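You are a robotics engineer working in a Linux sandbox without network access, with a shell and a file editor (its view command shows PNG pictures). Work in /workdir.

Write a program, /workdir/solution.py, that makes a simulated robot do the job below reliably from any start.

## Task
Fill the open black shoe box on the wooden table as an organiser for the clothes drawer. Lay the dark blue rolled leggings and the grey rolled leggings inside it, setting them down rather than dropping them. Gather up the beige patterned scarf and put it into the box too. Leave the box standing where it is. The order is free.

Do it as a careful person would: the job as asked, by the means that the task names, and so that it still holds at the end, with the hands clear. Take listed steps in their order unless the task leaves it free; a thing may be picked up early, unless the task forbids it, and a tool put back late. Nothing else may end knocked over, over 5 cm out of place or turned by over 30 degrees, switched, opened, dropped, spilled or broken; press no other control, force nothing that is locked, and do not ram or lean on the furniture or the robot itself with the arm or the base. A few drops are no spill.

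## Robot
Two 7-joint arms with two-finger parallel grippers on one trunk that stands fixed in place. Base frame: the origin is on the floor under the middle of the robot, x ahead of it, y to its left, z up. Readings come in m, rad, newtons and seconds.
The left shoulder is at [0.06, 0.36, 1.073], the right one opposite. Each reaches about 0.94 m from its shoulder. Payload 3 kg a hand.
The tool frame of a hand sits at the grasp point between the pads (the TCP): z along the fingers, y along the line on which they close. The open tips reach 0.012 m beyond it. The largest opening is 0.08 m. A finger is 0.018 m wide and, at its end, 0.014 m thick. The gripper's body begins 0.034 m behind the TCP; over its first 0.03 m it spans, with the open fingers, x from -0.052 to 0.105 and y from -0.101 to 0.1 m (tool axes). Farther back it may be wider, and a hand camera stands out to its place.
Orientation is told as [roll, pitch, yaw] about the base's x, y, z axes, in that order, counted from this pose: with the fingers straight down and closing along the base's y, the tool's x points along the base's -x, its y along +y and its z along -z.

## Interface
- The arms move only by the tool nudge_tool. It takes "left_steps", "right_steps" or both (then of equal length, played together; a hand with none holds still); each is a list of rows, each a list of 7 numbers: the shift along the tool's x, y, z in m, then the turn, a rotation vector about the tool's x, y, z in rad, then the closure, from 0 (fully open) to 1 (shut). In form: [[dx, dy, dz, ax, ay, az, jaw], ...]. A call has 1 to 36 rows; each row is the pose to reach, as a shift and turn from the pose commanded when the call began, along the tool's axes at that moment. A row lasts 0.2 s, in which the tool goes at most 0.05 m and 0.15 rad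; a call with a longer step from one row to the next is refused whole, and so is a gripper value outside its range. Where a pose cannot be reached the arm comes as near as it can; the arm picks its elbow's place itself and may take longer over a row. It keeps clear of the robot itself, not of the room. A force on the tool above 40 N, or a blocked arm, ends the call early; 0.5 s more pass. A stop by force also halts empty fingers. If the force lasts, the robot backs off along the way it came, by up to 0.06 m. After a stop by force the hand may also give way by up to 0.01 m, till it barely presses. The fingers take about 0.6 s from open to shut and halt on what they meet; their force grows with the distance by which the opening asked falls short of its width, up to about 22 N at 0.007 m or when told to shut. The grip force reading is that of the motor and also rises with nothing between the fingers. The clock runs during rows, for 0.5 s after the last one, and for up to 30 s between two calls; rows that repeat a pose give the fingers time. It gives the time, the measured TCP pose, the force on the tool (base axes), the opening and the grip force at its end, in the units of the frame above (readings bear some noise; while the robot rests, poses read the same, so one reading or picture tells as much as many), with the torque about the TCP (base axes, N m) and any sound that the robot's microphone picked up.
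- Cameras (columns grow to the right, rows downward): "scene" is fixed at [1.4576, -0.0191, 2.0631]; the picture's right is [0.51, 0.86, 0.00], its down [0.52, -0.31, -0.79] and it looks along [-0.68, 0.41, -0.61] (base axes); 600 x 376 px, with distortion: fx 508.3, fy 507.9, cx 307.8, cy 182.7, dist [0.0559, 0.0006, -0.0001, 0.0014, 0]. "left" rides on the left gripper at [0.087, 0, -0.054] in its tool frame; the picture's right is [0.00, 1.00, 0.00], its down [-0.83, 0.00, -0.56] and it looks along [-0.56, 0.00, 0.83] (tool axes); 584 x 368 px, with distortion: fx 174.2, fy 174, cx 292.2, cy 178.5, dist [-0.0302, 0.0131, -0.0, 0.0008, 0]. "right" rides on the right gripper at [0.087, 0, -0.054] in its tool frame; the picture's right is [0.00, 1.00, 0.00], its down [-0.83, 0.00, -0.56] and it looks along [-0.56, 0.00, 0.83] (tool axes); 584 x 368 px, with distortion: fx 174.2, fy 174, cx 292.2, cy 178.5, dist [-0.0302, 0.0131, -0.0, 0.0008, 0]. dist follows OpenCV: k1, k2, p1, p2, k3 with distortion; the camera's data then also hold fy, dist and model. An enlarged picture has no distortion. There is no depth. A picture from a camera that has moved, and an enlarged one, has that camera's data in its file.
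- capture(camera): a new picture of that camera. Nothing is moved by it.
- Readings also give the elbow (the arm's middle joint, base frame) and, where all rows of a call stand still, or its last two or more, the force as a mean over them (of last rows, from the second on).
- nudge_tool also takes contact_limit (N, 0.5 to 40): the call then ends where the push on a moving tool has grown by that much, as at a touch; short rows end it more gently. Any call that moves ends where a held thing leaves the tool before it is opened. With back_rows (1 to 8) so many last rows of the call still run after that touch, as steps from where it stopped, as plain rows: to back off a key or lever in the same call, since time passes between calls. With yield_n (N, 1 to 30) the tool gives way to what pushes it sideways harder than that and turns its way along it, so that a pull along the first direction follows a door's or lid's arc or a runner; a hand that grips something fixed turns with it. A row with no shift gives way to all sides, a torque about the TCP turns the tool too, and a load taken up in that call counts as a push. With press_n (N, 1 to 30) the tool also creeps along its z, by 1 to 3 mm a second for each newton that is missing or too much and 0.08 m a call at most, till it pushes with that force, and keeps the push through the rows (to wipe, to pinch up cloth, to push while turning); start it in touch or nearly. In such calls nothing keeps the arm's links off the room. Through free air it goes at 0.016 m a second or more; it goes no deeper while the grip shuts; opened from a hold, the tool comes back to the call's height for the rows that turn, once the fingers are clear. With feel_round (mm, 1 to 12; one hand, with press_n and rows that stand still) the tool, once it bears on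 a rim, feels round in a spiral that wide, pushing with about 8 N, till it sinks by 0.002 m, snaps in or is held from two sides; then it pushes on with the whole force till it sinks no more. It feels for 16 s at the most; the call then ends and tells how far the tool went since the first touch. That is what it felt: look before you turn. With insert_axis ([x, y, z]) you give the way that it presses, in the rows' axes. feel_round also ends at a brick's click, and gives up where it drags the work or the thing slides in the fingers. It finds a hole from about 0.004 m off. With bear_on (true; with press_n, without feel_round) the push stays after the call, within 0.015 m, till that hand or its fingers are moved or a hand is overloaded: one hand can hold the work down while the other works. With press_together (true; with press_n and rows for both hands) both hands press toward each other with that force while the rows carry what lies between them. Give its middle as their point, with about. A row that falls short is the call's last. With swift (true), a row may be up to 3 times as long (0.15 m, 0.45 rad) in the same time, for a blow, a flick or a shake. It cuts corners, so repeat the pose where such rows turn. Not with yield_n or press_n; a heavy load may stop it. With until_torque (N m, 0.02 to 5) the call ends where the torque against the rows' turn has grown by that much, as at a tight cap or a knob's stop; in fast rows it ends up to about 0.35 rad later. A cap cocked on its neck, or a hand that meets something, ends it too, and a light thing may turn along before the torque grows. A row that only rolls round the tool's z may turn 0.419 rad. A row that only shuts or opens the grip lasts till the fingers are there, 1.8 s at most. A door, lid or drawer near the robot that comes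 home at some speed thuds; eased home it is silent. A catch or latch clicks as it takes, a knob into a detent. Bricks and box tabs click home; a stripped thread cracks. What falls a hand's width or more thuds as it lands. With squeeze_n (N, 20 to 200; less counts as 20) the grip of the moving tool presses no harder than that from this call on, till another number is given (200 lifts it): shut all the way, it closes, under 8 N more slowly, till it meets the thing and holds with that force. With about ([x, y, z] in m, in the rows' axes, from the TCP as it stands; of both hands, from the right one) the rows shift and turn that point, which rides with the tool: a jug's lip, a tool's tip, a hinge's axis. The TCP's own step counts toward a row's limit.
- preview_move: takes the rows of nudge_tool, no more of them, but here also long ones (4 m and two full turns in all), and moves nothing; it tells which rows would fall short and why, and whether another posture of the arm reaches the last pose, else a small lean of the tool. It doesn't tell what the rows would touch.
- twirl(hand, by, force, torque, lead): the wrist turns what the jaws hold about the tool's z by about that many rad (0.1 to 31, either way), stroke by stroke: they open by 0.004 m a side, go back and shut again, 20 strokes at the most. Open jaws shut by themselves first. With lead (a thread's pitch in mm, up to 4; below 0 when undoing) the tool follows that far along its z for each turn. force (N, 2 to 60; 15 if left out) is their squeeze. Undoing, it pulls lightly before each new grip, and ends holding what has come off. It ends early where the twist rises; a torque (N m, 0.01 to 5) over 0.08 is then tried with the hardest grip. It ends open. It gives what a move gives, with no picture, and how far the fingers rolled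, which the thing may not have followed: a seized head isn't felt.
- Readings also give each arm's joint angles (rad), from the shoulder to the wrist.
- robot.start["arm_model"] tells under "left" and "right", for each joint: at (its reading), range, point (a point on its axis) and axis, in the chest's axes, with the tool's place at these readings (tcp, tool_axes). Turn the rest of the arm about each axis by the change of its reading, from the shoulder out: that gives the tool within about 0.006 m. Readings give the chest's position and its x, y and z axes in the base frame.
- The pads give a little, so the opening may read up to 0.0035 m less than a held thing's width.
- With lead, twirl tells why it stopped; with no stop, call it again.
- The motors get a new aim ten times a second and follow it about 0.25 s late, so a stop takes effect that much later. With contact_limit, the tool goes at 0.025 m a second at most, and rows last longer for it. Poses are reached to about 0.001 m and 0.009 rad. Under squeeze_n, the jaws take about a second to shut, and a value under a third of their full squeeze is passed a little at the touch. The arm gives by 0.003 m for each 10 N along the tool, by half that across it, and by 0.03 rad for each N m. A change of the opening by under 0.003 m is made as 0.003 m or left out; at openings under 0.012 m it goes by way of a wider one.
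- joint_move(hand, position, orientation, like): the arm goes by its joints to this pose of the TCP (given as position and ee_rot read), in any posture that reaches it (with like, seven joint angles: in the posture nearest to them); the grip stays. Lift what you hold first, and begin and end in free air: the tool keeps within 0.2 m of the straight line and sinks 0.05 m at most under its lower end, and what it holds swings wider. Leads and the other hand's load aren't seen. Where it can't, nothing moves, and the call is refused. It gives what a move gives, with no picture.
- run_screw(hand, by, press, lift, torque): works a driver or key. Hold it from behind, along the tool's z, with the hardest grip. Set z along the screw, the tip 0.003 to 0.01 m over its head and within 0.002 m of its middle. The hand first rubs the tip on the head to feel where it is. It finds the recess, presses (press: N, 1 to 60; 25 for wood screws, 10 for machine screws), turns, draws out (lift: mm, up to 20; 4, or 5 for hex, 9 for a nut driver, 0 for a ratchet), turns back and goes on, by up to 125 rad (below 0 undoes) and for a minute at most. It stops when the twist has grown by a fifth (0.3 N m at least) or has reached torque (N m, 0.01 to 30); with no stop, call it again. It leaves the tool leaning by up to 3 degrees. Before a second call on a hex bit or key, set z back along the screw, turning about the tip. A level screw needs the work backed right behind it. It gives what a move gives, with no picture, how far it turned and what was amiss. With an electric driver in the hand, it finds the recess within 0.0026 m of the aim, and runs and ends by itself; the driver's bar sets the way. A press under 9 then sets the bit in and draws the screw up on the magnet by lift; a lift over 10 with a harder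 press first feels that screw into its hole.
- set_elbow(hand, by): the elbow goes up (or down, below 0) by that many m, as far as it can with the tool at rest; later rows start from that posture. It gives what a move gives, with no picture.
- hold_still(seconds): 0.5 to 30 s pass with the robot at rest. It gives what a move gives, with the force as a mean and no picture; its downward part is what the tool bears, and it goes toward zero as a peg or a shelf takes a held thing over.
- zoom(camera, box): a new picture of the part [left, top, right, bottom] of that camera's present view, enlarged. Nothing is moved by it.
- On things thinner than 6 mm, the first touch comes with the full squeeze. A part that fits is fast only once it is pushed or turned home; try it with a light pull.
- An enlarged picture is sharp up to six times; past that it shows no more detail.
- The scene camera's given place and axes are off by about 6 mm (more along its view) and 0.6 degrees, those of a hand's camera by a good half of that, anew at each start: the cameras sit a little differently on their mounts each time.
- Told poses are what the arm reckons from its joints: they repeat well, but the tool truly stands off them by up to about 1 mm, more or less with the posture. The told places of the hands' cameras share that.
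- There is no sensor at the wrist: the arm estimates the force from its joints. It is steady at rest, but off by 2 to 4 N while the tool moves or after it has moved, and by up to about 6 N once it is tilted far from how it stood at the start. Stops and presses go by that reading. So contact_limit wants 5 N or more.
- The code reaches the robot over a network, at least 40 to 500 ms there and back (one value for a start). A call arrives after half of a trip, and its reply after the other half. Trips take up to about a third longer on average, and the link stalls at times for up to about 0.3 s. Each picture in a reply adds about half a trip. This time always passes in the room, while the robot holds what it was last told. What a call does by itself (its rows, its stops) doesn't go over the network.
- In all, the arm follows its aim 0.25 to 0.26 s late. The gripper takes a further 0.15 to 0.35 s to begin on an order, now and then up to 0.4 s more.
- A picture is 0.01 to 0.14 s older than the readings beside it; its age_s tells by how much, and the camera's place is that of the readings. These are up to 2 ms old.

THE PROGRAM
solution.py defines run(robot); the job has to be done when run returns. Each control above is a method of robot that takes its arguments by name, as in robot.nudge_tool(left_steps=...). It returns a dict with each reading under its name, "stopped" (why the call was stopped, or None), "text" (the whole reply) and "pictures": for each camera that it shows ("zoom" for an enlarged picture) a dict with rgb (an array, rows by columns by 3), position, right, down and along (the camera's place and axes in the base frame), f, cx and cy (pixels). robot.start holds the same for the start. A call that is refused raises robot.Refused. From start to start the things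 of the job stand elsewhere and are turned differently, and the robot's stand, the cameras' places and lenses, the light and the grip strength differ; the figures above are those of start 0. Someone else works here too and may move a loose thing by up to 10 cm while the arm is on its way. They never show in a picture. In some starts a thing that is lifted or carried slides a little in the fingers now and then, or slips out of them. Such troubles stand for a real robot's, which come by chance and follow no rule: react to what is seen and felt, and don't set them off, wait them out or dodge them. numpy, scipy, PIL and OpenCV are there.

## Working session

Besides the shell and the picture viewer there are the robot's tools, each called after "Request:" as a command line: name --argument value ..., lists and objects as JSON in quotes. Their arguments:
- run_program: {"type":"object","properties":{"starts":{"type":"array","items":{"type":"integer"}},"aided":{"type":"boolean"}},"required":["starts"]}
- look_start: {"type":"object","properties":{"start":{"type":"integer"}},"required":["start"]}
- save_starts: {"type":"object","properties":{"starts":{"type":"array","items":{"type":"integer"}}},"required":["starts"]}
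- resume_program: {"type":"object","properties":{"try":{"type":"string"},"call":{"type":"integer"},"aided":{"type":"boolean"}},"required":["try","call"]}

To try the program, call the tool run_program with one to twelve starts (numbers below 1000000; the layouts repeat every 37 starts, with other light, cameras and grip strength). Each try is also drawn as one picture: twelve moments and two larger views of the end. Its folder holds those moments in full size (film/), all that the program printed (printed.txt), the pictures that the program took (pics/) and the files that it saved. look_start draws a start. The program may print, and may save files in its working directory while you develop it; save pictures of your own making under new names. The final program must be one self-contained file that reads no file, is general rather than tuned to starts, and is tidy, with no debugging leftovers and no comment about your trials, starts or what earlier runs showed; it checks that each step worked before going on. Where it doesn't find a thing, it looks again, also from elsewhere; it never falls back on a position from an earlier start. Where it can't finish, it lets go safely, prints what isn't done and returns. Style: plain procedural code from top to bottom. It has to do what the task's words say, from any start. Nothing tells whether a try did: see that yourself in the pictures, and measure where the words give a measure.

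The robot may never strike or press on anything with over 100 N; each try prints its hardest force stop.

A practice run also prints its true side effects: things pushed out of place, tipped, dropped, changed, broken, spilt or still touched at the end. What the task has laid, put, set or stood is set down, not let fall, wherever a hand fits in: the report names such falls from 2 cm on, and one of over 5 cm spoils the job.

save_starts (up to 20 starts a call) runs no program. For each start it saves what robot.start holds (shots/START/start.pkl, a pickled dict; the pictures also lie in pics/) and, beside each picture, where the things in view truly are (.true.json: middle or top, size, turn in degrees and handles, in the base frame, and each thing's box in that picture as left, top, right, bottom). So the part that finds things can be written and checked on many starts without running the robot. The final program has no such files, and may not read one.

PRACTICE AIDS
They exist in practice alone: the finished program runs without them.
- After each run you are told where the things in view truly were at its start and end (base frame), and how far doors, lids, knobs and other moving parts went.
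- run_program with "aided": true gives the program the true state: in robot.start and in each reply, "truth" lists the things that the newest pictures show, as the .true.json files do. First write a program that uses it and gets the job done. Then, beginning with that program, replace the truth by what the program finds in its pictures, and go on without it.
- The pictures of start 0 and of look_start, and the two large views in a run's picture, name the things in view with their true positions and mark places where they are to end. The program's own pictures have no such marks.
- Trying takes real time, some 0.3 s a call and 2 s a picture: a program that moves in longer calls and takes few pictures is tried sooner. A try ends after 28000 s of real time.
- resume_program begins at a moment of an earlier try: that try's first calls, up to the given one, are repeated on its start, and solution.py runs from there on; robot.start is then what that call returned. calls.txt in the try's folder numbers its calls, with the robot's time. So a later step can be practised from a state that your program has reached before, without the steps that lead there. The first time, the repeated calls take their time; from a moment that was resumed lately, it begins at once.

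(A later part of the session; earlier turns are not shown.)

View /workdir/pics/a.png

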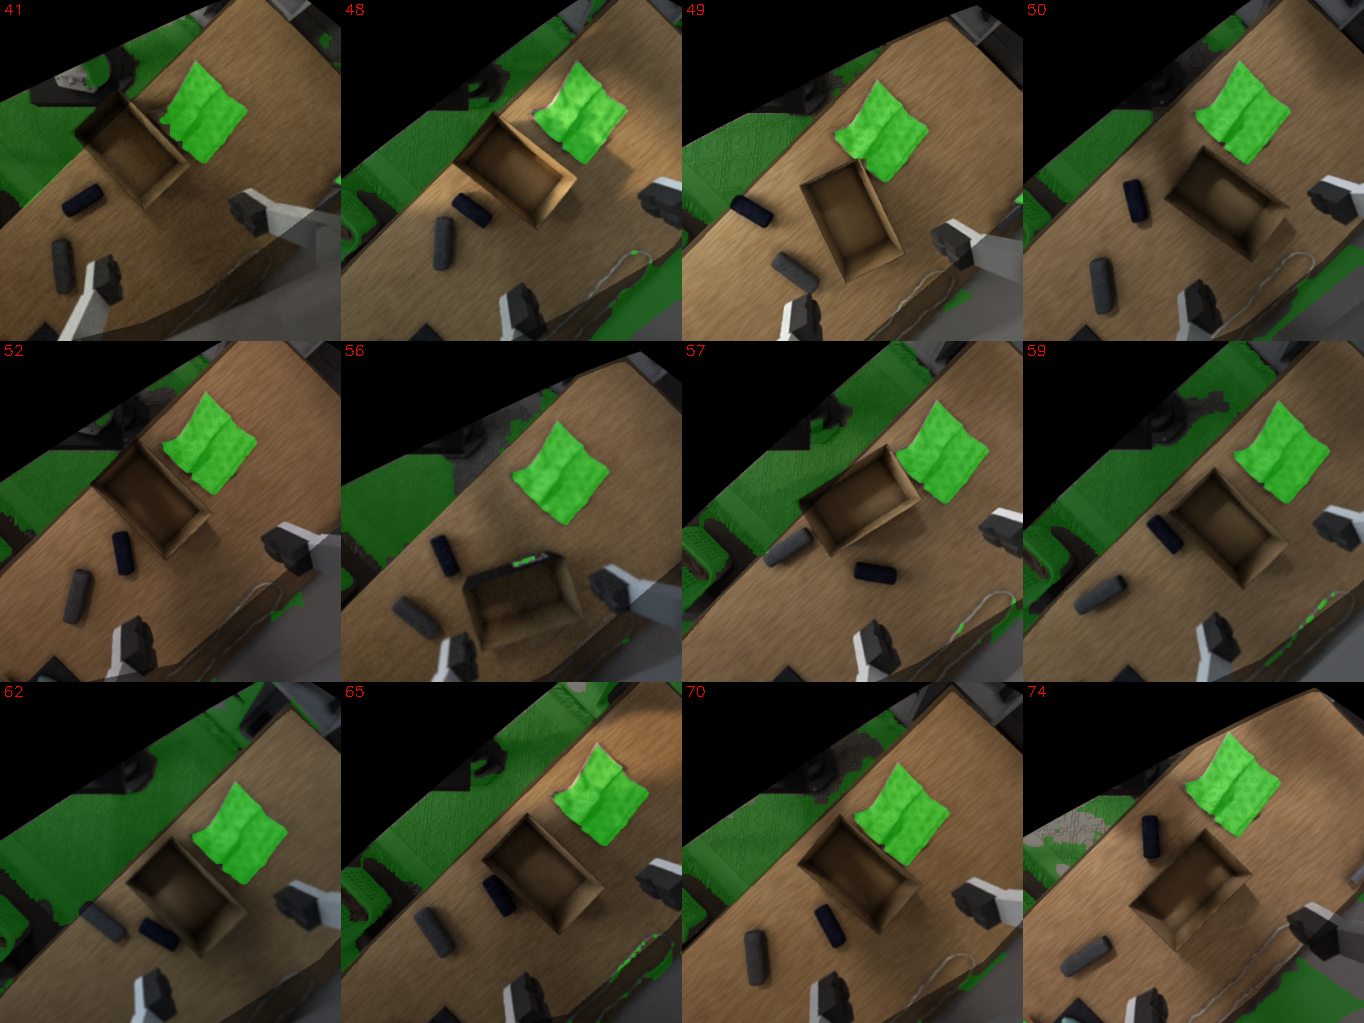

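```bash
cd /workdir && ls && cat build.sh && wc -l src/* && cat src/a_head.py src/b_geom.py src/c_pics.py
```

```text
base.py
build.sh
lib.py
mont.py
mounts.pkl
pics
runs
shots
sol.py
solution.py
src
start0
summ.py
t1.py
t2.py
t3.py
t4.py
t5.py
t6.py
cat src/[a-y]_*.py > sol.py
   31 src/a_head.py
   71 src/b_geom.py
   97 src/c_pics.py
  103 src/d_box.py
  109 src/e_things.py
  411 total
"""Put two rolled leggings and a scarf into an open shoe box, with the left arm."""
import itertools

import cv2
import numpy as np
from scipy.ndimage import gaussian_filter1d, maximum_filter
from scipy.optimize import least_squares
from scipy.spatial.transform import Rotation

# The things, in metres. Sizes are half sizes; a place is [x, y, yaw].
TABLE = 0.800
BOX = np.array([0.1555, 0.0955])
WALL = 0.002
BOX_FLOOR = TABLE + 0.004
RIM = TABLE + 0.116
ROLLS = {"grey": np.array([0.088, 0.0295, 0.020]), "blue": np.array([0.072, 0.0285, 0.0195])}

# Colours as [brightness, warmth, greenness] in log units, relative to the table's wood.
COLOUR = {"wood": ([-0.2, 0.08, 0.0], [1.4, 0.24, 0.07]),
          "black": ([-1.5, -0.5, -0.07], [0.8, 0.3, 0.1]),
          "blue": ([-1.4, -1.15, -0.24], [1.1, 0.4, 0.12]),
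          "grey": ([-0.42, -0.61, -0.07], [0.65, 0.2, 0.08]),
          "scarf": ([0.55, -0.36, -0.075], [0.85, 0.18, 0.055])}

# The left arm. The hand's attitude is a yaw and a pitch that lifts its camera side.
SHOULDER = np.array([0.06, 0.36, 1.073])
FINGERS_DOWN = np.diag([-1.0, 1.0, -1.0])
CAMERA = np.array([0.087, 0.0, -0.054])
PITCH = np.radians(20)
OPENING = 0.08
UP = np.array([0.0, 0.0, 1.0])


# ---------------------------------------------------------------- geometry

def turn(yaw, pitch=0.0):
    return Rotation.from_euler("ZY", [yaw, pitch]).as_matrix()


def tool_axes(yaw, pitch):
    return turn(yaw, pitch) @ FINGERS_DOWN


def wrap(angle, period=2 * np.pi):
    return (angle + period / 2) % period - period / 2


def heading(yaw):
    return np.array([np.cos(yaw), np.sin(yaw)])


def bearing(point):
    return np.arctan2(point[1] - SHOULDER[1], point[0] - SHOULDER[0])


def at_height(xy, z):
    xy = np.asarray(xy, float)[..., :2]
    return np.concatenate([xy, np.full(xy.shape[:-1] + (1,), z)], -1)


def from_place(place, local):
    return place[:2] + np.asarray(local)[..., :2] @ turn(place[2])[:2, :2].T


def to_place(place, points):
    return (np.asarray(points)[..., :2] - place[:2]) @ turn(place[2])[:2, :2]


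def corners(place, half):
    return from_place(place, np.array([[1, 1], [-1, 1], [-1, -1], [1, -1]]) * half[:2])


def outside(place, half, points):
    """Distance of points from a rectangle, seen from above; negative inside it."""
    gap = np.abs(to_place(place, points)) - half[:2]
    return np.linalg.norm(np.maximum(gap, 0), axis=-1) + np.minimum(gap.max(-1), 0)


def slab(near, far, count):
    """Points through a block whose faces across z are given as (x0, x1, y0, y1, z)."""
    layers = []
    for x0, x1, y0, y1, z in np.linspace(near, far, count[2]):
        layers += itertools.product(np.linspace(x0, x1, count[0]), np.linspace(y0, y1, count[1]), [z])
    return np.array(layers)


def finger_points(width):
    """The two fingers in the tool frame, at this opening."""
    y = width / 2
    finger = np.vstack([slab((-0.009, 0.009, y, y + 0.014, 0.012), (-0.01, 0.01, y, y + 0.015, -0.006), (3, 2, 3)),
                        slab((-0.01, 0.01, y + 0.006, y + 0.022, -0.016),
                             (-0.011, 0.011, y + 0.006, y + 0.027, -0.034), (3, 3, 3))])
    return finger, finger * [1, -1, 1]


def roll_surface(half):
    """Points on a flattened roll with rounded ends that lies along x."""
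    angle = np.linspace(0, 2 * np.pi, 40, endpoint=False)
    ring = np.stack([np.cos(angle), np.sin(angle)], 1)
    ring = np.sign(ring) * np.abs(ring) ** 0.85
    return np.vstack([np.insert(ring * (half[1:] - thinner), 0, end * (half[0] - shorter), axis=1)
                      for end in (-1, 1) for shorter, thinner in ((0.0, 0.007), (0.003, 0.003), (0.010, 0.001))])


# ---------------------------------------------------------------- pictures

def prepare(raw, mount=np.zeros(6), hand=None):
    """A picture with its colour features. hand is (position, axes, opening) if the camera rides on it."""
    pic = {"raw": raw, "hand": hand}
    aim(pic, mount)
    red, green, blue = np.moveaxis(np.log(cv2.GaussianBlur(raw["rgb"].astype(np.float32), (0, 0), 0.7) + 4), 2, 0)
    colour = np.dstack([(red + green + blue) / 3, red - blue, green - (red + blue) / 2])
    wood = colour[(colour[..., 0] > 3.2) & (np.abs(colour[..., 1] - 0.6) < 0.27) & (colour[..., 2] > 0.01)]
    pic["colour"] = colour - (np.median(wood, axis=0) if len(wood) > 2000 else np.float32([4.3, 0.55, 0.06]))
    hidden = np.zeros(red.shape, np.uint8)
    if hand is not None:
        position, axes, width = hand
        body = slab((-0.05, 0.02, -0.1, 0.1, -0.034), (-0.05, 0.026, -0.1, 0.1, -0.07), (2, 9, 2))
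        for part in (*finger_points(width), body):
            outline = cv2.convexHull(project(pic, position + part @ axes.T).astype(np.int32))
            cv2.fillConvexPoly(hidden, outline, 1)
            cv2.polylines(hidden, [outline], True, 1, int(raw["f"] * 0.1))
    pic["open"] = 1 - hidden.astype(np.float32)
    return pic


def aim(pic, mount):
    """Set the camera's pose, corrected by how it really sits on its mount (shift, turn)."""
    raw = pic["raw"]
    axes = np.stack([raw["right"], raw["down"], raw["along"]], 1)
    pic["position"] = raw["position"] + axes @ mount[:3]
    pic["axes"] = axes @ Rotation.from_rotvec(mount[3:]).as_matrix()


def project(pic, points):
    raw = pic["raw"]
    local = (points - pic["position"]) @ pic["axes"]
    x, y = np.moveaxis(local[..., :2] / np.maximum(local[..., 2:], 0.005), -1, 0)
    k1, k2, p1, p2, k3 = raw.get("dist", np.zeros(5))
    r = np.minimum(x * x + y * y, 5.0)
    gain = 1 + r * (k1 + r * (k2 + r * k3))
    return np.stack([raw["cx"] + raw["f"] * (x * gain + 2 * p1 * x * y + p2 * (r + 2 * x * x)),
                     raw["cy"] + raw.get("fy", raw["f"]) * (y * gain + 2 * p2 * x * y + p1 * (r + 2 * y * y))], -1)


def read(image, pixels):
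    """Values of an image at a two-dimensional array of pixel places; 0 beyond its border."""
    return cv2.remap(image, np.clip(pixels, -9, 9999).astype(np.float32), None, cv2.INTER_LINEAR)


def plan_view(pic, centre, radius, step, z, yaw=0.0):
    """The level plane at height z as seen from above: its points, their colours, and which are in view."""
    ticks = np.arange(-round(radius / step), round(radius / step) + 1) * step
    points = from_place(np.array([centre[0], centre[1], yaw]), np.dstack(np.meshgrid(ticks, ticks)))
    pixels = project(pic, at_height(points, z))
    return points, read(pic["colour"], pixels), read(pic["open"], pixels) > 0.99


def likeness(colour, name):
    """How much colours look like the named thing, from 0 to 1."""
    middle, spread = np.float32(COLOUR[name])
    return 1 / (1 + (((colour - middle) / spread) ** 2).sum(-1) ** 3)


def mean_over(image, size):
    return cv2.blur(image.astype(np.float32), tuple(int(s) // 2 * 2 + 1 for s in size), borderType=cv2.BORDER_CONSTANT)


def best_places(maps, count):
    """The best separate peaks of (score, points, yaw) maps, as (score, place)."""
    peaks = []
    for score, points, yaw in maps:
        where = np.argwhere((score == maximum_filter(score, 9)) & (score > 0.5 * score.max()) & (score > 0))
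        peaks += [(float(score[r, c]), np.append(points[r, c], yaw)) for r, c in where]
    kept = []
    for score, place in sorted(peaks, key=lambda peak: -peak[0]):
        if all(np.linalg.norm(place[:2] - other[:2]) > 0.04 or abs(wrap(place[2] - other[2], np.pi)) > 0.5
               for _, other in kept):
            kept.append((score, place))
        if len(kept) == count:
            break
    return kept


def profiles(pic, image, pixels, normals, reach):
    """The image along each normal, to reach pixels either way and five more; NaN where that is out of view."""
    steps = np.arange(-int(reach) - 5, int(reach) + 5.1, 0.5)
    line = pixels[:, None] + steps[:, None] * normals[:, None]
    across = normals[:, None, ::-1] * [1, -1]
    profile = np.mean([read(image, line + side * across) for side in range(-6, 7, 2)], axis=0)
    profile[read(pic["open"], line[:, 6:-6]).min(1) < 0.99] = np.nan
    return gaussian_filter1d(profile, 1.0, axis=1, mode="nearest")


def strongest(strength, pixels, normals):
    """The pixel at which each profile's strength peaks, near ones preferred, and that strength."""
    steps = (np.arange(strength.shape[1]) - strength.shape[1] // 2) / 2
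    best = np.nan_to_num(strength * (1 - 0.3 * (steps / steps[-1]) ** 2)).argmax(1)
    return pixels + steps[best, None] * normals, strength[np.arange(len(best)), best]
```

```bash
cd /workdir && cat src/d_box.py src/e_things.py && cat lib.py t3.py && cat runs/005_start41/solution.py
```

```text
# ---------------------------------------------------------------- finding the box

def box_candidates(pic, centre, radius, yaws, step):
    """Places where all four walls show an edge at the rim and a dark foot, round a deep brown inside."""
    long, short = np.round((BOX - WALL / 2) / step).astype(int)
    maps = []
    for yaw in yaws:
        points, colour, seen = plan_view(pic, centre, radius + 0.17, step, RIM, yaw)
        _, low, low_seen = plan_view(pic, centre, radius + 0.17, step, TABLE + 0.012, yaw)
        shade = mean_over(low[..., 0], (0.07 / step, 0.07 / step)) - low[..., 0]
        foot = np.where(low_seen, np.clip(shade / 0.25, -1, 1), 0.2)
        sides = []
        for axis, offset, length in ((0, short, 2 * long), (1, long, 2 * short)):
            order = (1, -1)[axis]
            bright, warm = (mean_over(colour[..., k], (9, 1)[::order]) for k in (0, 1))
            before, after = np.roll(bright, 1, axis), np.roll(bright, -1, axis)
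            edge = np.minimum(np.maximum(np.abs(after - before), 2 * (np.minimum(before, after) - bright)) / 0.2, 1)
            band = mean_over(warm, (1, 3)[::order])
            for sign in (-1, 1):
                warmer = np.clip((np.roll(band, 2 * sign, axis) - np.roll(band, -2 * sign, axis)) / 0.06, -1, 1)
                fits = mean_over(np.where(seen, edge + warmer / 2, 0.3) + foot, (length, 1)[::order]) / 2.5
                fits = maximum_filter(fits, (1 + 2 * int(0.003 / step + 0.01), 1)[::order])
                sides.append(np.roll(fits, -sign * offset, axis))
        brown = mean_over((colour[..., 1] > 0) & seen, (2 * long, 2 * short))
        score = np.prod(np.maximum(sides, 0) + 0.15, axis=0) ** 0.25 * np.minimum(brown + 0.5, 1)
        maps.append((score * (np.linalg.norm(points - centre[:2], axis=-1) <= radius), points, yaw))
    return best_places(maps, 3)


def rim_samples():
    """Points along the rim in the box's frame, their inward directions and side numbers."""
    inner = corners(np.zeros(3), BOX - WALL / 2)
    points, inward, side = [], [], []
    for k in range(4):
        start, end = inner[k], inner[(k + 1) % 4]
        along = (end - start) / np.linalg.norm(end - start)
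        for share in np.linspace(0.06, 0.94, 24):
            points.append(start + share * (end - start))
            inward.append([-along[1], along[0]])
            side.append(k)
    return np.array(points), np.array(inward), np.array(side)


def rim_edges(pic, place, reach):
    """The rim's dark line as found within reach of where it would be with the box at this place."""
    local, inward, side = rim_samples()
    pixels, ahead, within = (project(pic, at_height(from_place(place, local + 0.001 * d), RIM))
                             for d in (0, inward[:, ::-1] * [1, -1], inward))
    normals = (ahead - pixels)[:, ::-1] * [1, -1]
    normals *= (np.sign(((within - pixels) * normals).sum(1)) / np.linalg.norm(normals, axis=1))[:, None]
    scale = pic["raw"]["f"] / np.linalg.norm(pic["position"] - at_height(place, RIM))
    red = profiles(pic, pic["colour"][..., 0] + pic["colour"][..., 1] / 2, pixels, normals, max(2, reach * scale))
    before, here, after = red[:, 5:-15], red[:, 10:-10], red[:, 15:-5]
    dip = before + after - 2 * here
    wall_shows = ((to_place(place, pic["position"]) - local) * inward).sum(1) < -0.005
    found, strength = strongest(np.where(wall_shows[:, None], np.minimum(dip, 4 * (after - here)), dip), pixels, normals)
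    good = np.nan_to_num(strength) > 0.08
    return {"local": local[good], "found": found[good], "normals": normals[good], "side": side[good],
            "scale": scale, "visible": np.isfinite(strength).sum()}


def rim_misses(pic, place, edges, rise=0.0):
    """How far, in mm, the rim drawn at a place lies from the found edges."""
    pixels = project(pic, at_height(from_place(place, edges["local"]), RIM + rise))
    return ((pixels - edges["found"]) * edges["normals"]).sum(1) / edges["scale"] * 1000


def fit_box(pic, place):
    """Refine the box's place on its rim. Gives the place and the share of the visible rim that agrees."""
    values = np.append(place, 0.0)
    for reach in (0.008, 0.005, 0.003):
        edges = rim_edges(pic, values[:3], reach + abs(values[3]) / 2)
        if len(edges["side"]) < 15:
            return place, 0.0

        def misses(v):
            return np.concatenate([rim_misses(pic, v[:3], edges, v[3]), (v[:3] - place) * [30, 30, 5], [v[3] * 150]])

        for loss in ("soft_l1", "cauchy"):
            values = least_squares(misses, values, loss=loss, f_scale=0.7, x_scale=[0.001, 0.001, 0.01, 0.003]).x
    close = np.abs(rim_misses(pic, values[:3], edges, values[3])) < max(1.2, 600 / edges["scale"])
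    sides_seen = (np.bincount(edges["side"][close], minlength=4) >= 5).sum()
    return values[:3], close.sum() / edges["visible"] if sides_seen >= 3 else 0.0


def fit_mount(pics, places):
    """How the hand camera sits on its mount, from views of the rim at different yaws.

    Gives the mount's shift and turn, the box's place and the median miss in mm."""
    edges = [rim_edges(pic, place, 0.005) for pic, place in zip(pics, places)]
    values = np.concatenate([places[0], np.zeros(6)])

    def misses(v):
        for pic in pics:
            aim(pic, v[3:])
        return np.concatenate([rim_misses(pic, v[:3], found) for pic, found in zip(pics, edges)]
                              + [v[3:] / [0.004, 0.004, 0.006, 0.004, 0.004, 0.004]])

    for loss in ("soft_l1", "cauchy"):
        values = least_squares(misses, values, loss=loss, f_scale=0.7, x_scale=0.001).x
    return values[3:], values[:3], np.median(np.abs(misses(values)))


# ---------------------------------------------------------------- finding the rolls and the scarf

def behind_box(pic, box, points, z):
    """Which points of a level plane the box covers in this picture."""
    eye = pic["position"]
    rim = eye[:2] + (corners(box, BOX + 0.006) - eye[:2]) * (eye[2] - z) / (eye[2] - RIM)
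    return within_hull(np.vstack([rim, corners(box, BOX)]), points)


def within_hull(outline, points, margin=0.0):
    hull = cv2.convexHull(np.float32(outline))[:, 0]
    edges = np.roll(hull, -1, axis=0) - hull
    inside = np.ones(points.shape[:-1], bool)
    for corner, edge in zip(hull, edges):
        inside &= (points[..., :2] - corner) @ [-edge[1], edge[0]] >= margin * np.linalg.norm(edge)
    return inside


def blobs(mask, step, least_area):
    """The connected parts of a mask, largest first."""
    count, labels, stats, _ = cv2.connectedComponentsWithStats(mask.astype(np.uint8))
    order = sorted(range(1, count), key=lambda k: -stats[k, cv2.CC_STAT_AREA])
    return [labels == k for k in order if stats[k, cv2.CC_STAT_AREA] * step ** 2 >= least_area]


def table_outline(pic, step=0.008):
    """Corner points of the wooden top, as far as this picture shows it near the arm; None if it shows none."""
    points, colour, seen = plan_view(pic, SHOULDER, 1.1, step, TABLE)
    colour = cv2.GaussianBlur(colour, (0, 0), 1.0)
    wood = (likeness(colour, "wood") > 0.5) & (colour[..., 2] > -0.03) & seen
    parts = blobs(mean_over(wood, (5, 5)) > 0.95, step, 0.03)
    return cv2.convexHull(np.float32(points[parts[0]]))[:, 0] if parts else None


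def roll_candidates(pic, name, centre, radius, box, step=0.005):
    """Places where a patch of the roll's colour and size lies amid wood or cardboard."""
    length, width = 2 * ROLLS[name][:2] / step
    z = TABLE + ROLLS[name][2]
    maps = []
    for yaw in np.radians(np.arange(0, 180, 10)):
        points, colour, seen = plan_view(pic, centre, radius + 0.12, step, z, yaw)
        if outside(box, BOX, pic["position"]) > 0:
            seen &= ~behind_box(pic, box, points, z)
        own, brown = likeness(colour, name) * seen, (colour[..., 1] > -0.25) * seen
        core, near, far = (length - 3, width - 3), (length + 4, width + 4), (length + 12, width + 12)
        ring = [(mean_over(layer, far) * np.prod(far) - mean_over(layer, near) * np.prod(near))
                / (np.prod(far) - np.prod(near)) for layer in (own, brown)]
        score = (mean_over(own, core) - ring[0]) * np.clip(ring[1] / 0.4, 0, 1)
        maps.append((score * (np.linalg.norm(points - centre[:2], axis=-1) <= radius), points, yaw))
    return [(score, place) for score, place in best_places(maps, 3) if score > 0.3]


def roll_points(local, pose):
    """Points of a roll whose pose is [x, y, z, yaw, pitch]."""
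    return pose[:3] + local @ turn(pose[3], pose[4]).T


def roll_edges(pic, name, pose, reach):
    """The roll's outline as found within reach of where it would be at this pose."""
    surface = roll_surface(ROLLS[name])
    flat = project(pic, roll_points(surface, pose))
    hull = cv2.convexHull(np.float32(flat), returnPoints=False)[:, 0]
    hull = np.append(hull, hull[0])
    run = np.concatenate([[0], np.cumsum(np.linalg.norm(np.diff(flat[hull], axis=0), axis=1))])
    local = np.stack([np.interp(np.linspace(0, run[-1], 90, endpoint=False), run, column)
                      for column in surface[hull].T], 1)
    pixels = project(pic, roll_points(local, pose))
    normals = (np.roll(pixels, -1, 0) - np.roll(pixels, 1, 0))[:, ::-1] * [1, -1]
    normals *= (np.sign(((pixels - pixels.mean(0)) * normals).sum(1)) / np.linalg.norm(normals, axis=1))[:, None]
    scale = pic["raw"]["f"] / np.linalg.norm(pic["position"] - pose[:3])
    warm = profiles(pic, pic["colour"][..., 1], pixels, normals, max(2, reach * scale))
    inner, outer = warm[:, 6:-14], warm[:, 14:-6]
    own = inner < COLOUR[name][0][1] + 0.45
    found, strength = strongest((outer - inner) * np.where(own, 1, 0.3), pixels, normals)
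    good = np.nan_to_num(strength) > 0.1
    return {"local": local[good], "found": found[good], "normals": normals[good], "scale": scale,
            "visible": np.isfinite(strength).sum()}


def fit_roll(pic, name, pose, slack):
    """Refine a roll's pose on its outline; slack tells how far each number may be off.

    Gives the pose and the share of the visible outline that agrees."""
    start = np.array(pose, float)
    pose = start.copy()
    for reach in (0.016, 0.010, 0.006, 0.004):
        edges = roll_edges(pic, name, pose, reach)
        if len(edges["local"]) < 20:
            return start, 0.0

        def misses(v):
            pixels = project(pic, roll_points(edges["local"], v))
            return np.concatenate([((pixels - edges["found"]) * edges["normals"]).sum(1) / edges["scale"] * 1000,
                                   (v - start) / slack])

        pose = least_squares(misses, pose, loss="soft_l1", f_scale=0.7, x_scale=slack).x
    return pose, (np.abs(misses(pose)[:-5]) < 2.5).sum() / edges["visible"]


def scarf_patches(pic, centre, radius, z, step=0.003):
    """Patches of the scarf's colour on a level plane, largest first, as (points, brightness, mask)."""
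    points, colour, seen = plan_view(pic, centre, radius, step, z)
    smooth = cv2.GaussianBlur(colour, (0, 0), 1.2)
    cloth = (likeness(smooth, "scarf") > 0.4) & seen
    cloth = cv2.morphologyEx(np.uint8(cloth), cv2.MORPH_OPEN, np.ones((4, 4), np.uint8))
    cloth = cv2.morphologyEx(cloth, cv2.MORPH_CLOSE, np.ones((9, 9), np.uint8))
    return points, colour, cloth > 0
import pickle,glob,json,numpy as np,cv2
def runs(tag='005'):
    return {int(f.split('start')[1].split('/')[0]):pickle.load(open(f,'rb')) for f in sorted(glob.glob(f'/workdir/runs/{tag}_start*/data.pkl'))}
def tr(T,n):
    for t in T:
        k={'shoe box':'box','patterned scarf':'scarf'}.get(t['name'])
        if t['name']=='rolled leggings': k='blue' if t['size'][0]<0.16 else 'grey'
        if k==n: return t
def sheet(ims,cols,scale,out='/workdir/pics/a.png',labels=None):
    ims=[cv2.resize(np.ascontiguousarray(i),None,fx=scale,fy=scale,interpolation=cv2.INTER_AREA if scale<1 else cv2.INTER_NEAREST) for i in ims]
    h=max(i.shape[0] for i in ims);w=max(i.shape[1] for i in ims)
    W=np.zeros((h*((len(ims)+cols-1)//cols),w*cols,3),'u1')
    for k,i in enumerate(ims):
        if i.ndim==2: i=np.dstack([i]*3)
        i=i.copy()
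        if labels: cv2.putText(i,str(labels[k]),(3,14),0,0.5,(255,0,0),1)
        W[k//cols*h:k//cols*h+i.shape[0],k%cols*w:k%cols*w+i.shape[1]]=i
    cv2.imwrite(out,W[:,:,::-1])
def shots():
    o={}
    for s in range(40):
        d=pickle.load(open(f'/workdir/shots/{s}/start.pkl','rb')); o[s]=(d['pictures'],json.load(open(f'/workdir/shots/{s}/pics/000_scene.true.json'))['things'])
    return o
from lib import *; from sol import *; import time
def P(e,mount=np.zeros(6)):
    c,T,cmd=e
    return prepare(c,mount,None if cmd is None else (cmd[0],tool_axes(cmd[1],cmd[2]),0.08))
def err(pl,t): return np.round([*(pl[:2]-t['centre'][:2])*1000,np.degrees(wrap(pl[2]-np.radians(t['yaw']),np.pi))],1)
if __name__=='__main__':
  M={}
  for s,d in runs().items():
    t=tr(d['box0'][1],'box'); pic=P(d['box0']); t0=time.time()
    cs=box_candidates(pic,pic['position'],0.45)
    print(s,'%.1fs'%(time.time()-t0),[(round(sc,2),round(fit_box(pic,p)[1],2)) for sc,p in cs[:4]],err(cs[0][1],t))
    pl=fit_box(pic,cs[0][1])[0]; ps=[P(d['box0_z']),P(d['box1_z'])]
    f=[fit_box(p,pl) for p in ps]
    m,pl,q=fit_mount(ps,pl); M[s]=m
    print('    ',[(err(a,t),round(b,2)) for a,b in f],'=>',err(pl,t),np.round(m*1000,1),round(q,2))
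    print('        raw after',[(err(a,t),round(b,2)) for a,b in [fit_box(P(d[n],m),pl) for n in ['box0','box1']]])
  pickle.dump(M,open('mounts.pkl','wb'))
import numpy as np, cv2, pickle, time
from scipy.spatial.transform import Rotation as Rot
R0=np.diag([-1.,1,-1]); SH=np.array([0.06,0.36,1.073]); P=np.radians(20); CAM=np.array([0.087,0,-0.054])
S={}; D={}
def down(yaw,pitch=P): return Rot.from_euler('ZY',[yaw,pitch]).as_matrix()@R0
def az(p): return np.arctan2(p[1]-SH[1],p[0]-SH[0])
def span(p,R):
    w=p-0.207*R[:,2]-SH; a=w@R[:,2]; return np.hypot(a,np.linalg.norm(w-a*R[:,2])-0.088)
def go(robot,p,yaw,pitch=P,jaw=0):
    p=np.array(p,float); p0,y0,t0=S['cmd']; Ra=down(y0,t0)
    n=int(max(1,np.ceil(np.linalg.norm(p-p0)/0.048),np.ceil(np.hypot(yaw-y0,pitch-t0)/0.145)))
    rows=[[*(Ra.T@(p-p0)*k/n),*Rot.from_matrix(Ra.T@down(y0+(yaw-y0)*k/n,t0+(pitch-t0)*k/n)).as_rotvec(),jaw] for k in range(1,n+1)]
    r=robot.nudge_tool(left_steps=[[float(x) for x in r] for r in rows]); S['cmd']=(p,yaw,pitch)
    print('go',np.round(p,3),round(np.degrees(yaw-az(p))),'span %.3f'%span(p,down(yaw,pitch)),np.round((r['left_position']-p)*1000,1),np.round(np.array(r['left_ee_rot'])-[0,pitch,yaw],3),r['left_joint angles'],r['stopped'],r['clock'])
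def view(robot,c,z,yaw):
    R=down(yaw); p=np.array([c[0],c[1],z])-R@CAM
    while span(p,R)>0.69: p[:2]-=0.01*np.array([np.cos(az(p)),np.sin(az(p))])
    go(robot,p,yaw)
def shot(robot,name,pts):
    r=robot.capture(camera='left'); c=r['pictures']['left']; D[name]=(c,r['truth'],S['cmd'])
    if pts is None: return r
    d=np.array(pts)-c['position']; u=c['cx']+c['f']*(d@c['right'])/(d@c['along']); v=c['cy']+c['f']*(d@c['down'])/(d@c['along'])
    z=robot.zoom(camera='left',box=[float(max(0,u.min())),float(max(0,v.min())),float(min(584,u.max())),float(min(368,v.max()))]); D[name+'_z']=(z['pictures']['zoom'],z['truth'],S['cmd'])
    return r
def cor(t,m):
    a=np.radians(t['yaw']); u=np.array([np.cos(a),np.sin(a),0]); v=np.array([-u[1],u[0],0])
    return [np.array([*t['centre'][:2],t['foot_top_z'][1]])+i*u*(t['size'][0]/2+m)+j*v*(t['size'][1]/2+m) for i in(-1,1) for j in(-1,1)]
def run(robot):
    s=robot.start; S['cmd']=(np.array(s['left_position']),0.,0.); T=s['truth']; D['scene']=(s['pictures']['scene'],T,None); D['start']=(s['pictures']['left'],T,None)
    box=[t for t in T if 'box' in t['name']][0]; rolls=[t for t in T if 'roll' in t['name']]; sc=[t for t in T if 'scarf' in t['name']][0]
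    bc=box['centre']; a=az(bc)
    try:
        view(robot,bc,1.24,a-1.6); shot(robot,'box1',cor(box,0.03))
        view(robot,bc,1.36,a); shot(robot,'box0',cor(box,0.03))
        view(robot,sc['centre'],1.14,a-0.8); shot(robot,'scarf',None)
        for t in rolls:
            y=np.radians(t['yaw']); a=az(t['centre']); y=a+(y-a+np.radians(160))%np.pi-np.radians(160)
            view(robot,t['centre'],1.08,y); shot(robot,'blue' if t['size'][0]<0.16 else 'grey',cor(t,0.03))
    finally:
        pickle.dump(D,open('data.pkl','wb'))
```

```bash
cd /workdir && ls runs runs/004* runs/004*/pics | head -120; cat runs/004*/solution.py; cat t6.py; cat shots/0/pics/000_scene.true.json | head -80
```

```text
runs:
003_start0
004_start0
005_start41
005_start48
005_start49
005_start50
005_start52
005_start56
005_start57
005_start59
005_start62
005_start65
005_start70
005_start74

runs/004_start0:
calls.txt
film
film.png
pics
printed.txt
r0_0.pkl
r0_0_left.png
r0_1.pkl
r0_1_left.png
r0_2.pkl
r0_2_left.png
r0_3.pkl
r0_3_left.png
r0_4.pkl
r0_4_left.png
r0_5.pkl
r0_5_zoom.png
r1_0.pkl
r1_0_left.png
r1_1.pkl
r1_1_left.png
r1_2.pkl
r1_2_left.png
r1_3.pkl
r1_3_left.png
r1_4.pkl
r1_4_left.png
r1_5.pkl
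r1_5_zoom.png
s0.pkl
s0_left.png
s1.pkl
s1_left.png
s2.pkl
s2_left.png
s3.pkl
s3_zoom.png
s4.pkl
s4_zoom.png
s5.pkl
s5_left.png
s6.pkl
s6_zoom.png
s7.pkl
s7_zoom.png
s8.pkl
s8_zoom.png
s9.pkl
s9_zoom.png
sa.pkl
sa_left.png
solution.py

runs/004_start0/pics:
000_left.json
000_left.png
000_right.json
000_right.png
000_scene.json
000_scene.png
002_left.json
002_left.png
005_left.json
005_left.png
009_left.json
009_left.png
010_scene.json
010_scene.png
012_left.json
012_left.png
013_scene.json
013_scene.png
016_left.json
016_left.png
017_scene.json
017_scene.png
018_zoom.json
018_zoom.png
020_scene.json
020_scene.png
025_left.json
025_left.png
027_left.json
027_left.png
031_left.json
031_left.png
032_scene.json
032_scene.png
034_left.json
034_left.png
035_scene.json
035_scene.png
038_left.json
038_left.png
039_scene.json
039_scene.png
040_zoom.json
040_zoom.png
042_scene.json
042_scene.png
047_left.json
047_left.png
051_left.json
import numpy as np, cv2, pickle, time
from scipy.spatial.transform import Rotation as Rot
R0=np.diag([-1.,1,-1])
S={}
def note(r):
    S['r']=r
    return r
def pose(h='left'):
    r=S['r']; return np.array(r[h+'_position']), Rot.from_euler('xyz',r[h+'_ee_rot']).as_matrix()@R0
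def down(yaw,pitch=0,roll=0):
    return Rot.from_euler('z',yaw).as_matrix()@R0@Rot.from_euler('y',pitch).as_matrix()@Rot.from_euler('x',roll).as_matrix()
def eul(R): return Rot.from_matrix(R@R0).as_euler('xyz').tolist()
def go(robot,p,R,jaw=0,h='left',step=0.04,**kw):
    p0,Ra=pose(h); d=Ra.T@(np.array(p)-p0); w=Rot.from_matrix(Ra.T@R).as_rotvec()
    n=int(max(1,np.ceil(np.linalg.norm(d)/step),np.ceil(np.linalg.norm(w)/0.12)))
    rows=[[*(d*k/n),*(w*k/n),jaw] for k in range(1,n+1)]
    rows=[[float(x) for x in r] for r in rows]
    r=note(robot.nudge_tool(**{h+'_steps':rows},**kw))
    print('go',np.round(p,4),'->',r[h+'_position'],r[h+'_ee_rot'],r[h+'_wrist_force'],r[h+'_gripper_width'],r[h+'_grasp_force'],r['stopped'],r['clock'],list(r.get('pictures',{})))
    return r
def keep(name,r):
    pickle.dump(r,open(name+'.pkl','wb'))
    for c,p in r['pictures'].items(): cv2.imwrite(f'{name}_{c}.png',p['rgb'][:,:,::-1])
def proj(c,P):
    d=np.array(P)-c['position']; x=d@c['right']/(d@c['along']); y=d@c['down']/(d@c['along'])
    return c['cx']+c['f']*x,c['cy']+c['f']*y
def truth(robot):
    r=robot.capture(camera='scene'); 
    for t in r['truth']: print('   T',{k:v for k,v in t.items() if k!='box'})
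    return r['truth']
def zs(robot,name,P,w=90):
    u,v=proj(robot.start['pictures']['scene'],P); keep(name,robot.zoom(camera='scene',box=[max(0,u-w),max(0,v-w*.63),min(600,u+w),min(376,v+w*.63)]))
def jaw(robot,j,n=4,**kw):
    r=note(robot.nudge_tool(left_steps=[[0,0,0,0,0,0,j]]*n,**kw)); print('jaw',r['left_gripper_width'],r['left_grasp_force'],r['left_wrist_force'],r['stopped'])
def run(robot):
    note(robot.start)
    T=robot.start['truth']
    box=[t for t in T if 'box' in t['name']][0]; rolls=[t for t in T if 'roll' in t['name']]; sc=[t for t in T if 'scarf' in t['name']][0]
    by=np.radians(box['yaw']); bc=np.array(box['centre'][:2]); u=np.array([np.cos(by),np.sin(by)])
    P=np.radians(20)
    for k,t in enumerate(rolls[::-1]):
        yaw=np.radians((t['yaw']+45)%180-45); c=t['centre'][:2]
        go(robot,[*c,1.0],down(yaw,P)); keep(f'r{k}_0',robot.capture(camera='left'))
        go(robot,[*c,0.82],down(yaw,P)); keep(f'r{k}_1',robot.capture(camera='left'))
        jaw(robot,1)
        go(robot,[*c,1.0],down(yaw,P),1); keep(f'r{k}_2',robot.capture(camera='left')); truth(robot)
        yaw=by-np.pi/2; c=bc+u*0.042*(1-2*k)
        go(robot,[*c,0.96],down(yaw,P),1); keep(f'r{k}_3',robot.capture(camera='left')); truth(robot)
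        r=go(robot,[*c,0.815],down(yaw,P),1,contact_limit=6); print(r['text']); keep(f'r{k}_4',robot.capture(camera='left')); truth(robot); zs(robot,f'r{k}_5',[*c,0.9])
        jaw(robot,0.15); truth(robot)
        go(robot,[*c,1.0],down(yaw,P),0.15); jaw(robot,0)
    c=sc['centre'][:2]; yaw=np.radians(-45)
    go(robot,[*c,1.0],down(yaw)); keep('s0',robot.capture(camera='left'))
    go(robot,[*c,0.85],down(yaw))
    go(robot,[*c,0.81],down(yaw),contact_limit=6); keep('s1',robot.capture(camera='left'))
    jaw(robot,1); keep('s2',robot.capture(camera='left'))
    go(robot,[*c,0.95],down(yaw),1); zs(robot,'s3',[*c,0.9],130); truth(robot)
    go(robot,[*c,1.2],down(yaw),1); zs(robot,'s4',[*c,1.05],130); truth(robot); keep('s5',robot.capture(camera='left'))
    yaw=by-np.pi/2
    go(robot,[*bc,1.2],down(yaw),1); zs(robot,'s6',[*bc,1.05],130); truth(robot)
    go(robot,[*bc,1.0],down(yaw,P),1,step=0.02); zs(robot,'s7',[*bc,0.95],110); truth(robot)
    go(robot,[*bc,0.86],down(yaw,P),1,contact_limit=6); zs(robot,'s8',[*bc,0.9]); truth(robot)
    jaw(robot,0)
    go(robot,[*bc,1.15],down(yaw,P),0); zs(robot,'s9',[*bc,0.9]); truth(robot); keep('sa',robot.capture(camera='left'))
from t3 import *
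R=runs(); M=pickle.load(open('mounts.pkl','rb')); ims=[];lab=[]
def plc(t): return np.array([*t['centre'][:2],np.radians(t['yaw'])])
for s,d in R.items():
    T=d['scene'][1]; box=plc(tr(T,'box')); o=[]
    for n in ['blue','grey']:
        t=tr(T,n); cs=roll_candidates(P(d['box0'],M[s]),n,np.array([0.25,0.85]),0.7,box)
        o+=[n,[round(a,2) for a,b in cs],err(cs[0][1],t)[:2].round() if cs else None]
        pic=P(d[n+'_z'],M[s]); cs=roll_candidates(pic,n,np.array(t['centre']),0.15,box); p=cs[0][1]
        pose,q=fit_roll(pic,n,[p[0],p[1],TABLE+ROLLS[n][2],p[2],0],np.array([.03,.03,1e-4,.3,1e-3]))
        pose2,q2=fit_roll(pic,n,pose,np.array([.03,.03,.03,.3,.3]))
        o+=[round(cs[0][0],2),err(pose[[0,1,3]],t),round(q,2),'free',round(pose2[2],3),round(np.degrees(pose2[4]))]
    print(s,*o)
    pic=P(d['box0'],M[s]); pts,col,cl=scarf_patches(pic,np.array([0.35,0.75]),0.6,0.81); tb=table_outline(pic)
    im=read(pic['raw']['rgb'],project(pic,at_height(pts,0.81))).copy(); im[cl]=im[cl]//2+np.uint8([0,120,0]); im[~within_hull(tb,pts)]//=2
    ims.append(im); lab.append(s)
sheet(ims,4,0.85,labels=lab)
o=[]
for s,(p,T) in shots().items():
    box=plc(tr(T,'box')); pic=prepare(p['scene']); x=f'{s}:'
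    for n in ['blue','grey']:
        cs=roll_candidates(pic,n,np.array([0.25,0.85]),0.7,box); x+=' %.2f/%d'%(cs[0][0],np.hypot(*err(cs[0][1],tr(T,n))[:2])) if cs else ' -'
    o.append(x)
print(' | '.join(o))
{"time_s": 0.0, "things": [{"name": "rolled leggings", "centre": [0.201, 0.699, 0.82], "size": [0.144, 0.057, 0.039], "yaw": -93.0, "tilt": 0, "foot_top_z": [0.8, 0.839], "box": [278, 202, 318, 226]}, {"name": "shoe box", "centre": [0.329, 0.865, 0.858], "size": [0.311, 0.191, 0.116], "yaw": 135.0, "tilt": 0, "foot_top_z": [0.8, 0.916], "box": [320, 170, 389, 256]}, {"name": "rolled leggings", "centre": [-0.021, 1.108, 0.82], "size": [0.176, 0.059, 0.04], "yaw": 148.0, "tilt": 0, "foot_top_z": [0.8, 0.84], "box": [347, 140, 362, 169]}, {"name": "patterned scarf", "centre": [0.487, 0.517, 0.807], "corners": [[0.664, 0.501, 0.803], [0.507, 0.699, 0.801], [0.306, 0.509, 0.819], [0.475, 0.321, 0.806]], "top_z": 0.844, "own_corners": [[0.507, 0.699, 0.801], [0.306, 0.509, 0.819], [0.475, 0.321, 0.806], [0.664, 0.501, 0.803]], "lies_open": 0.34, "neck": [0.554, 0.41, 0.811], "box": [237, 250, 345, 328]}]}
```

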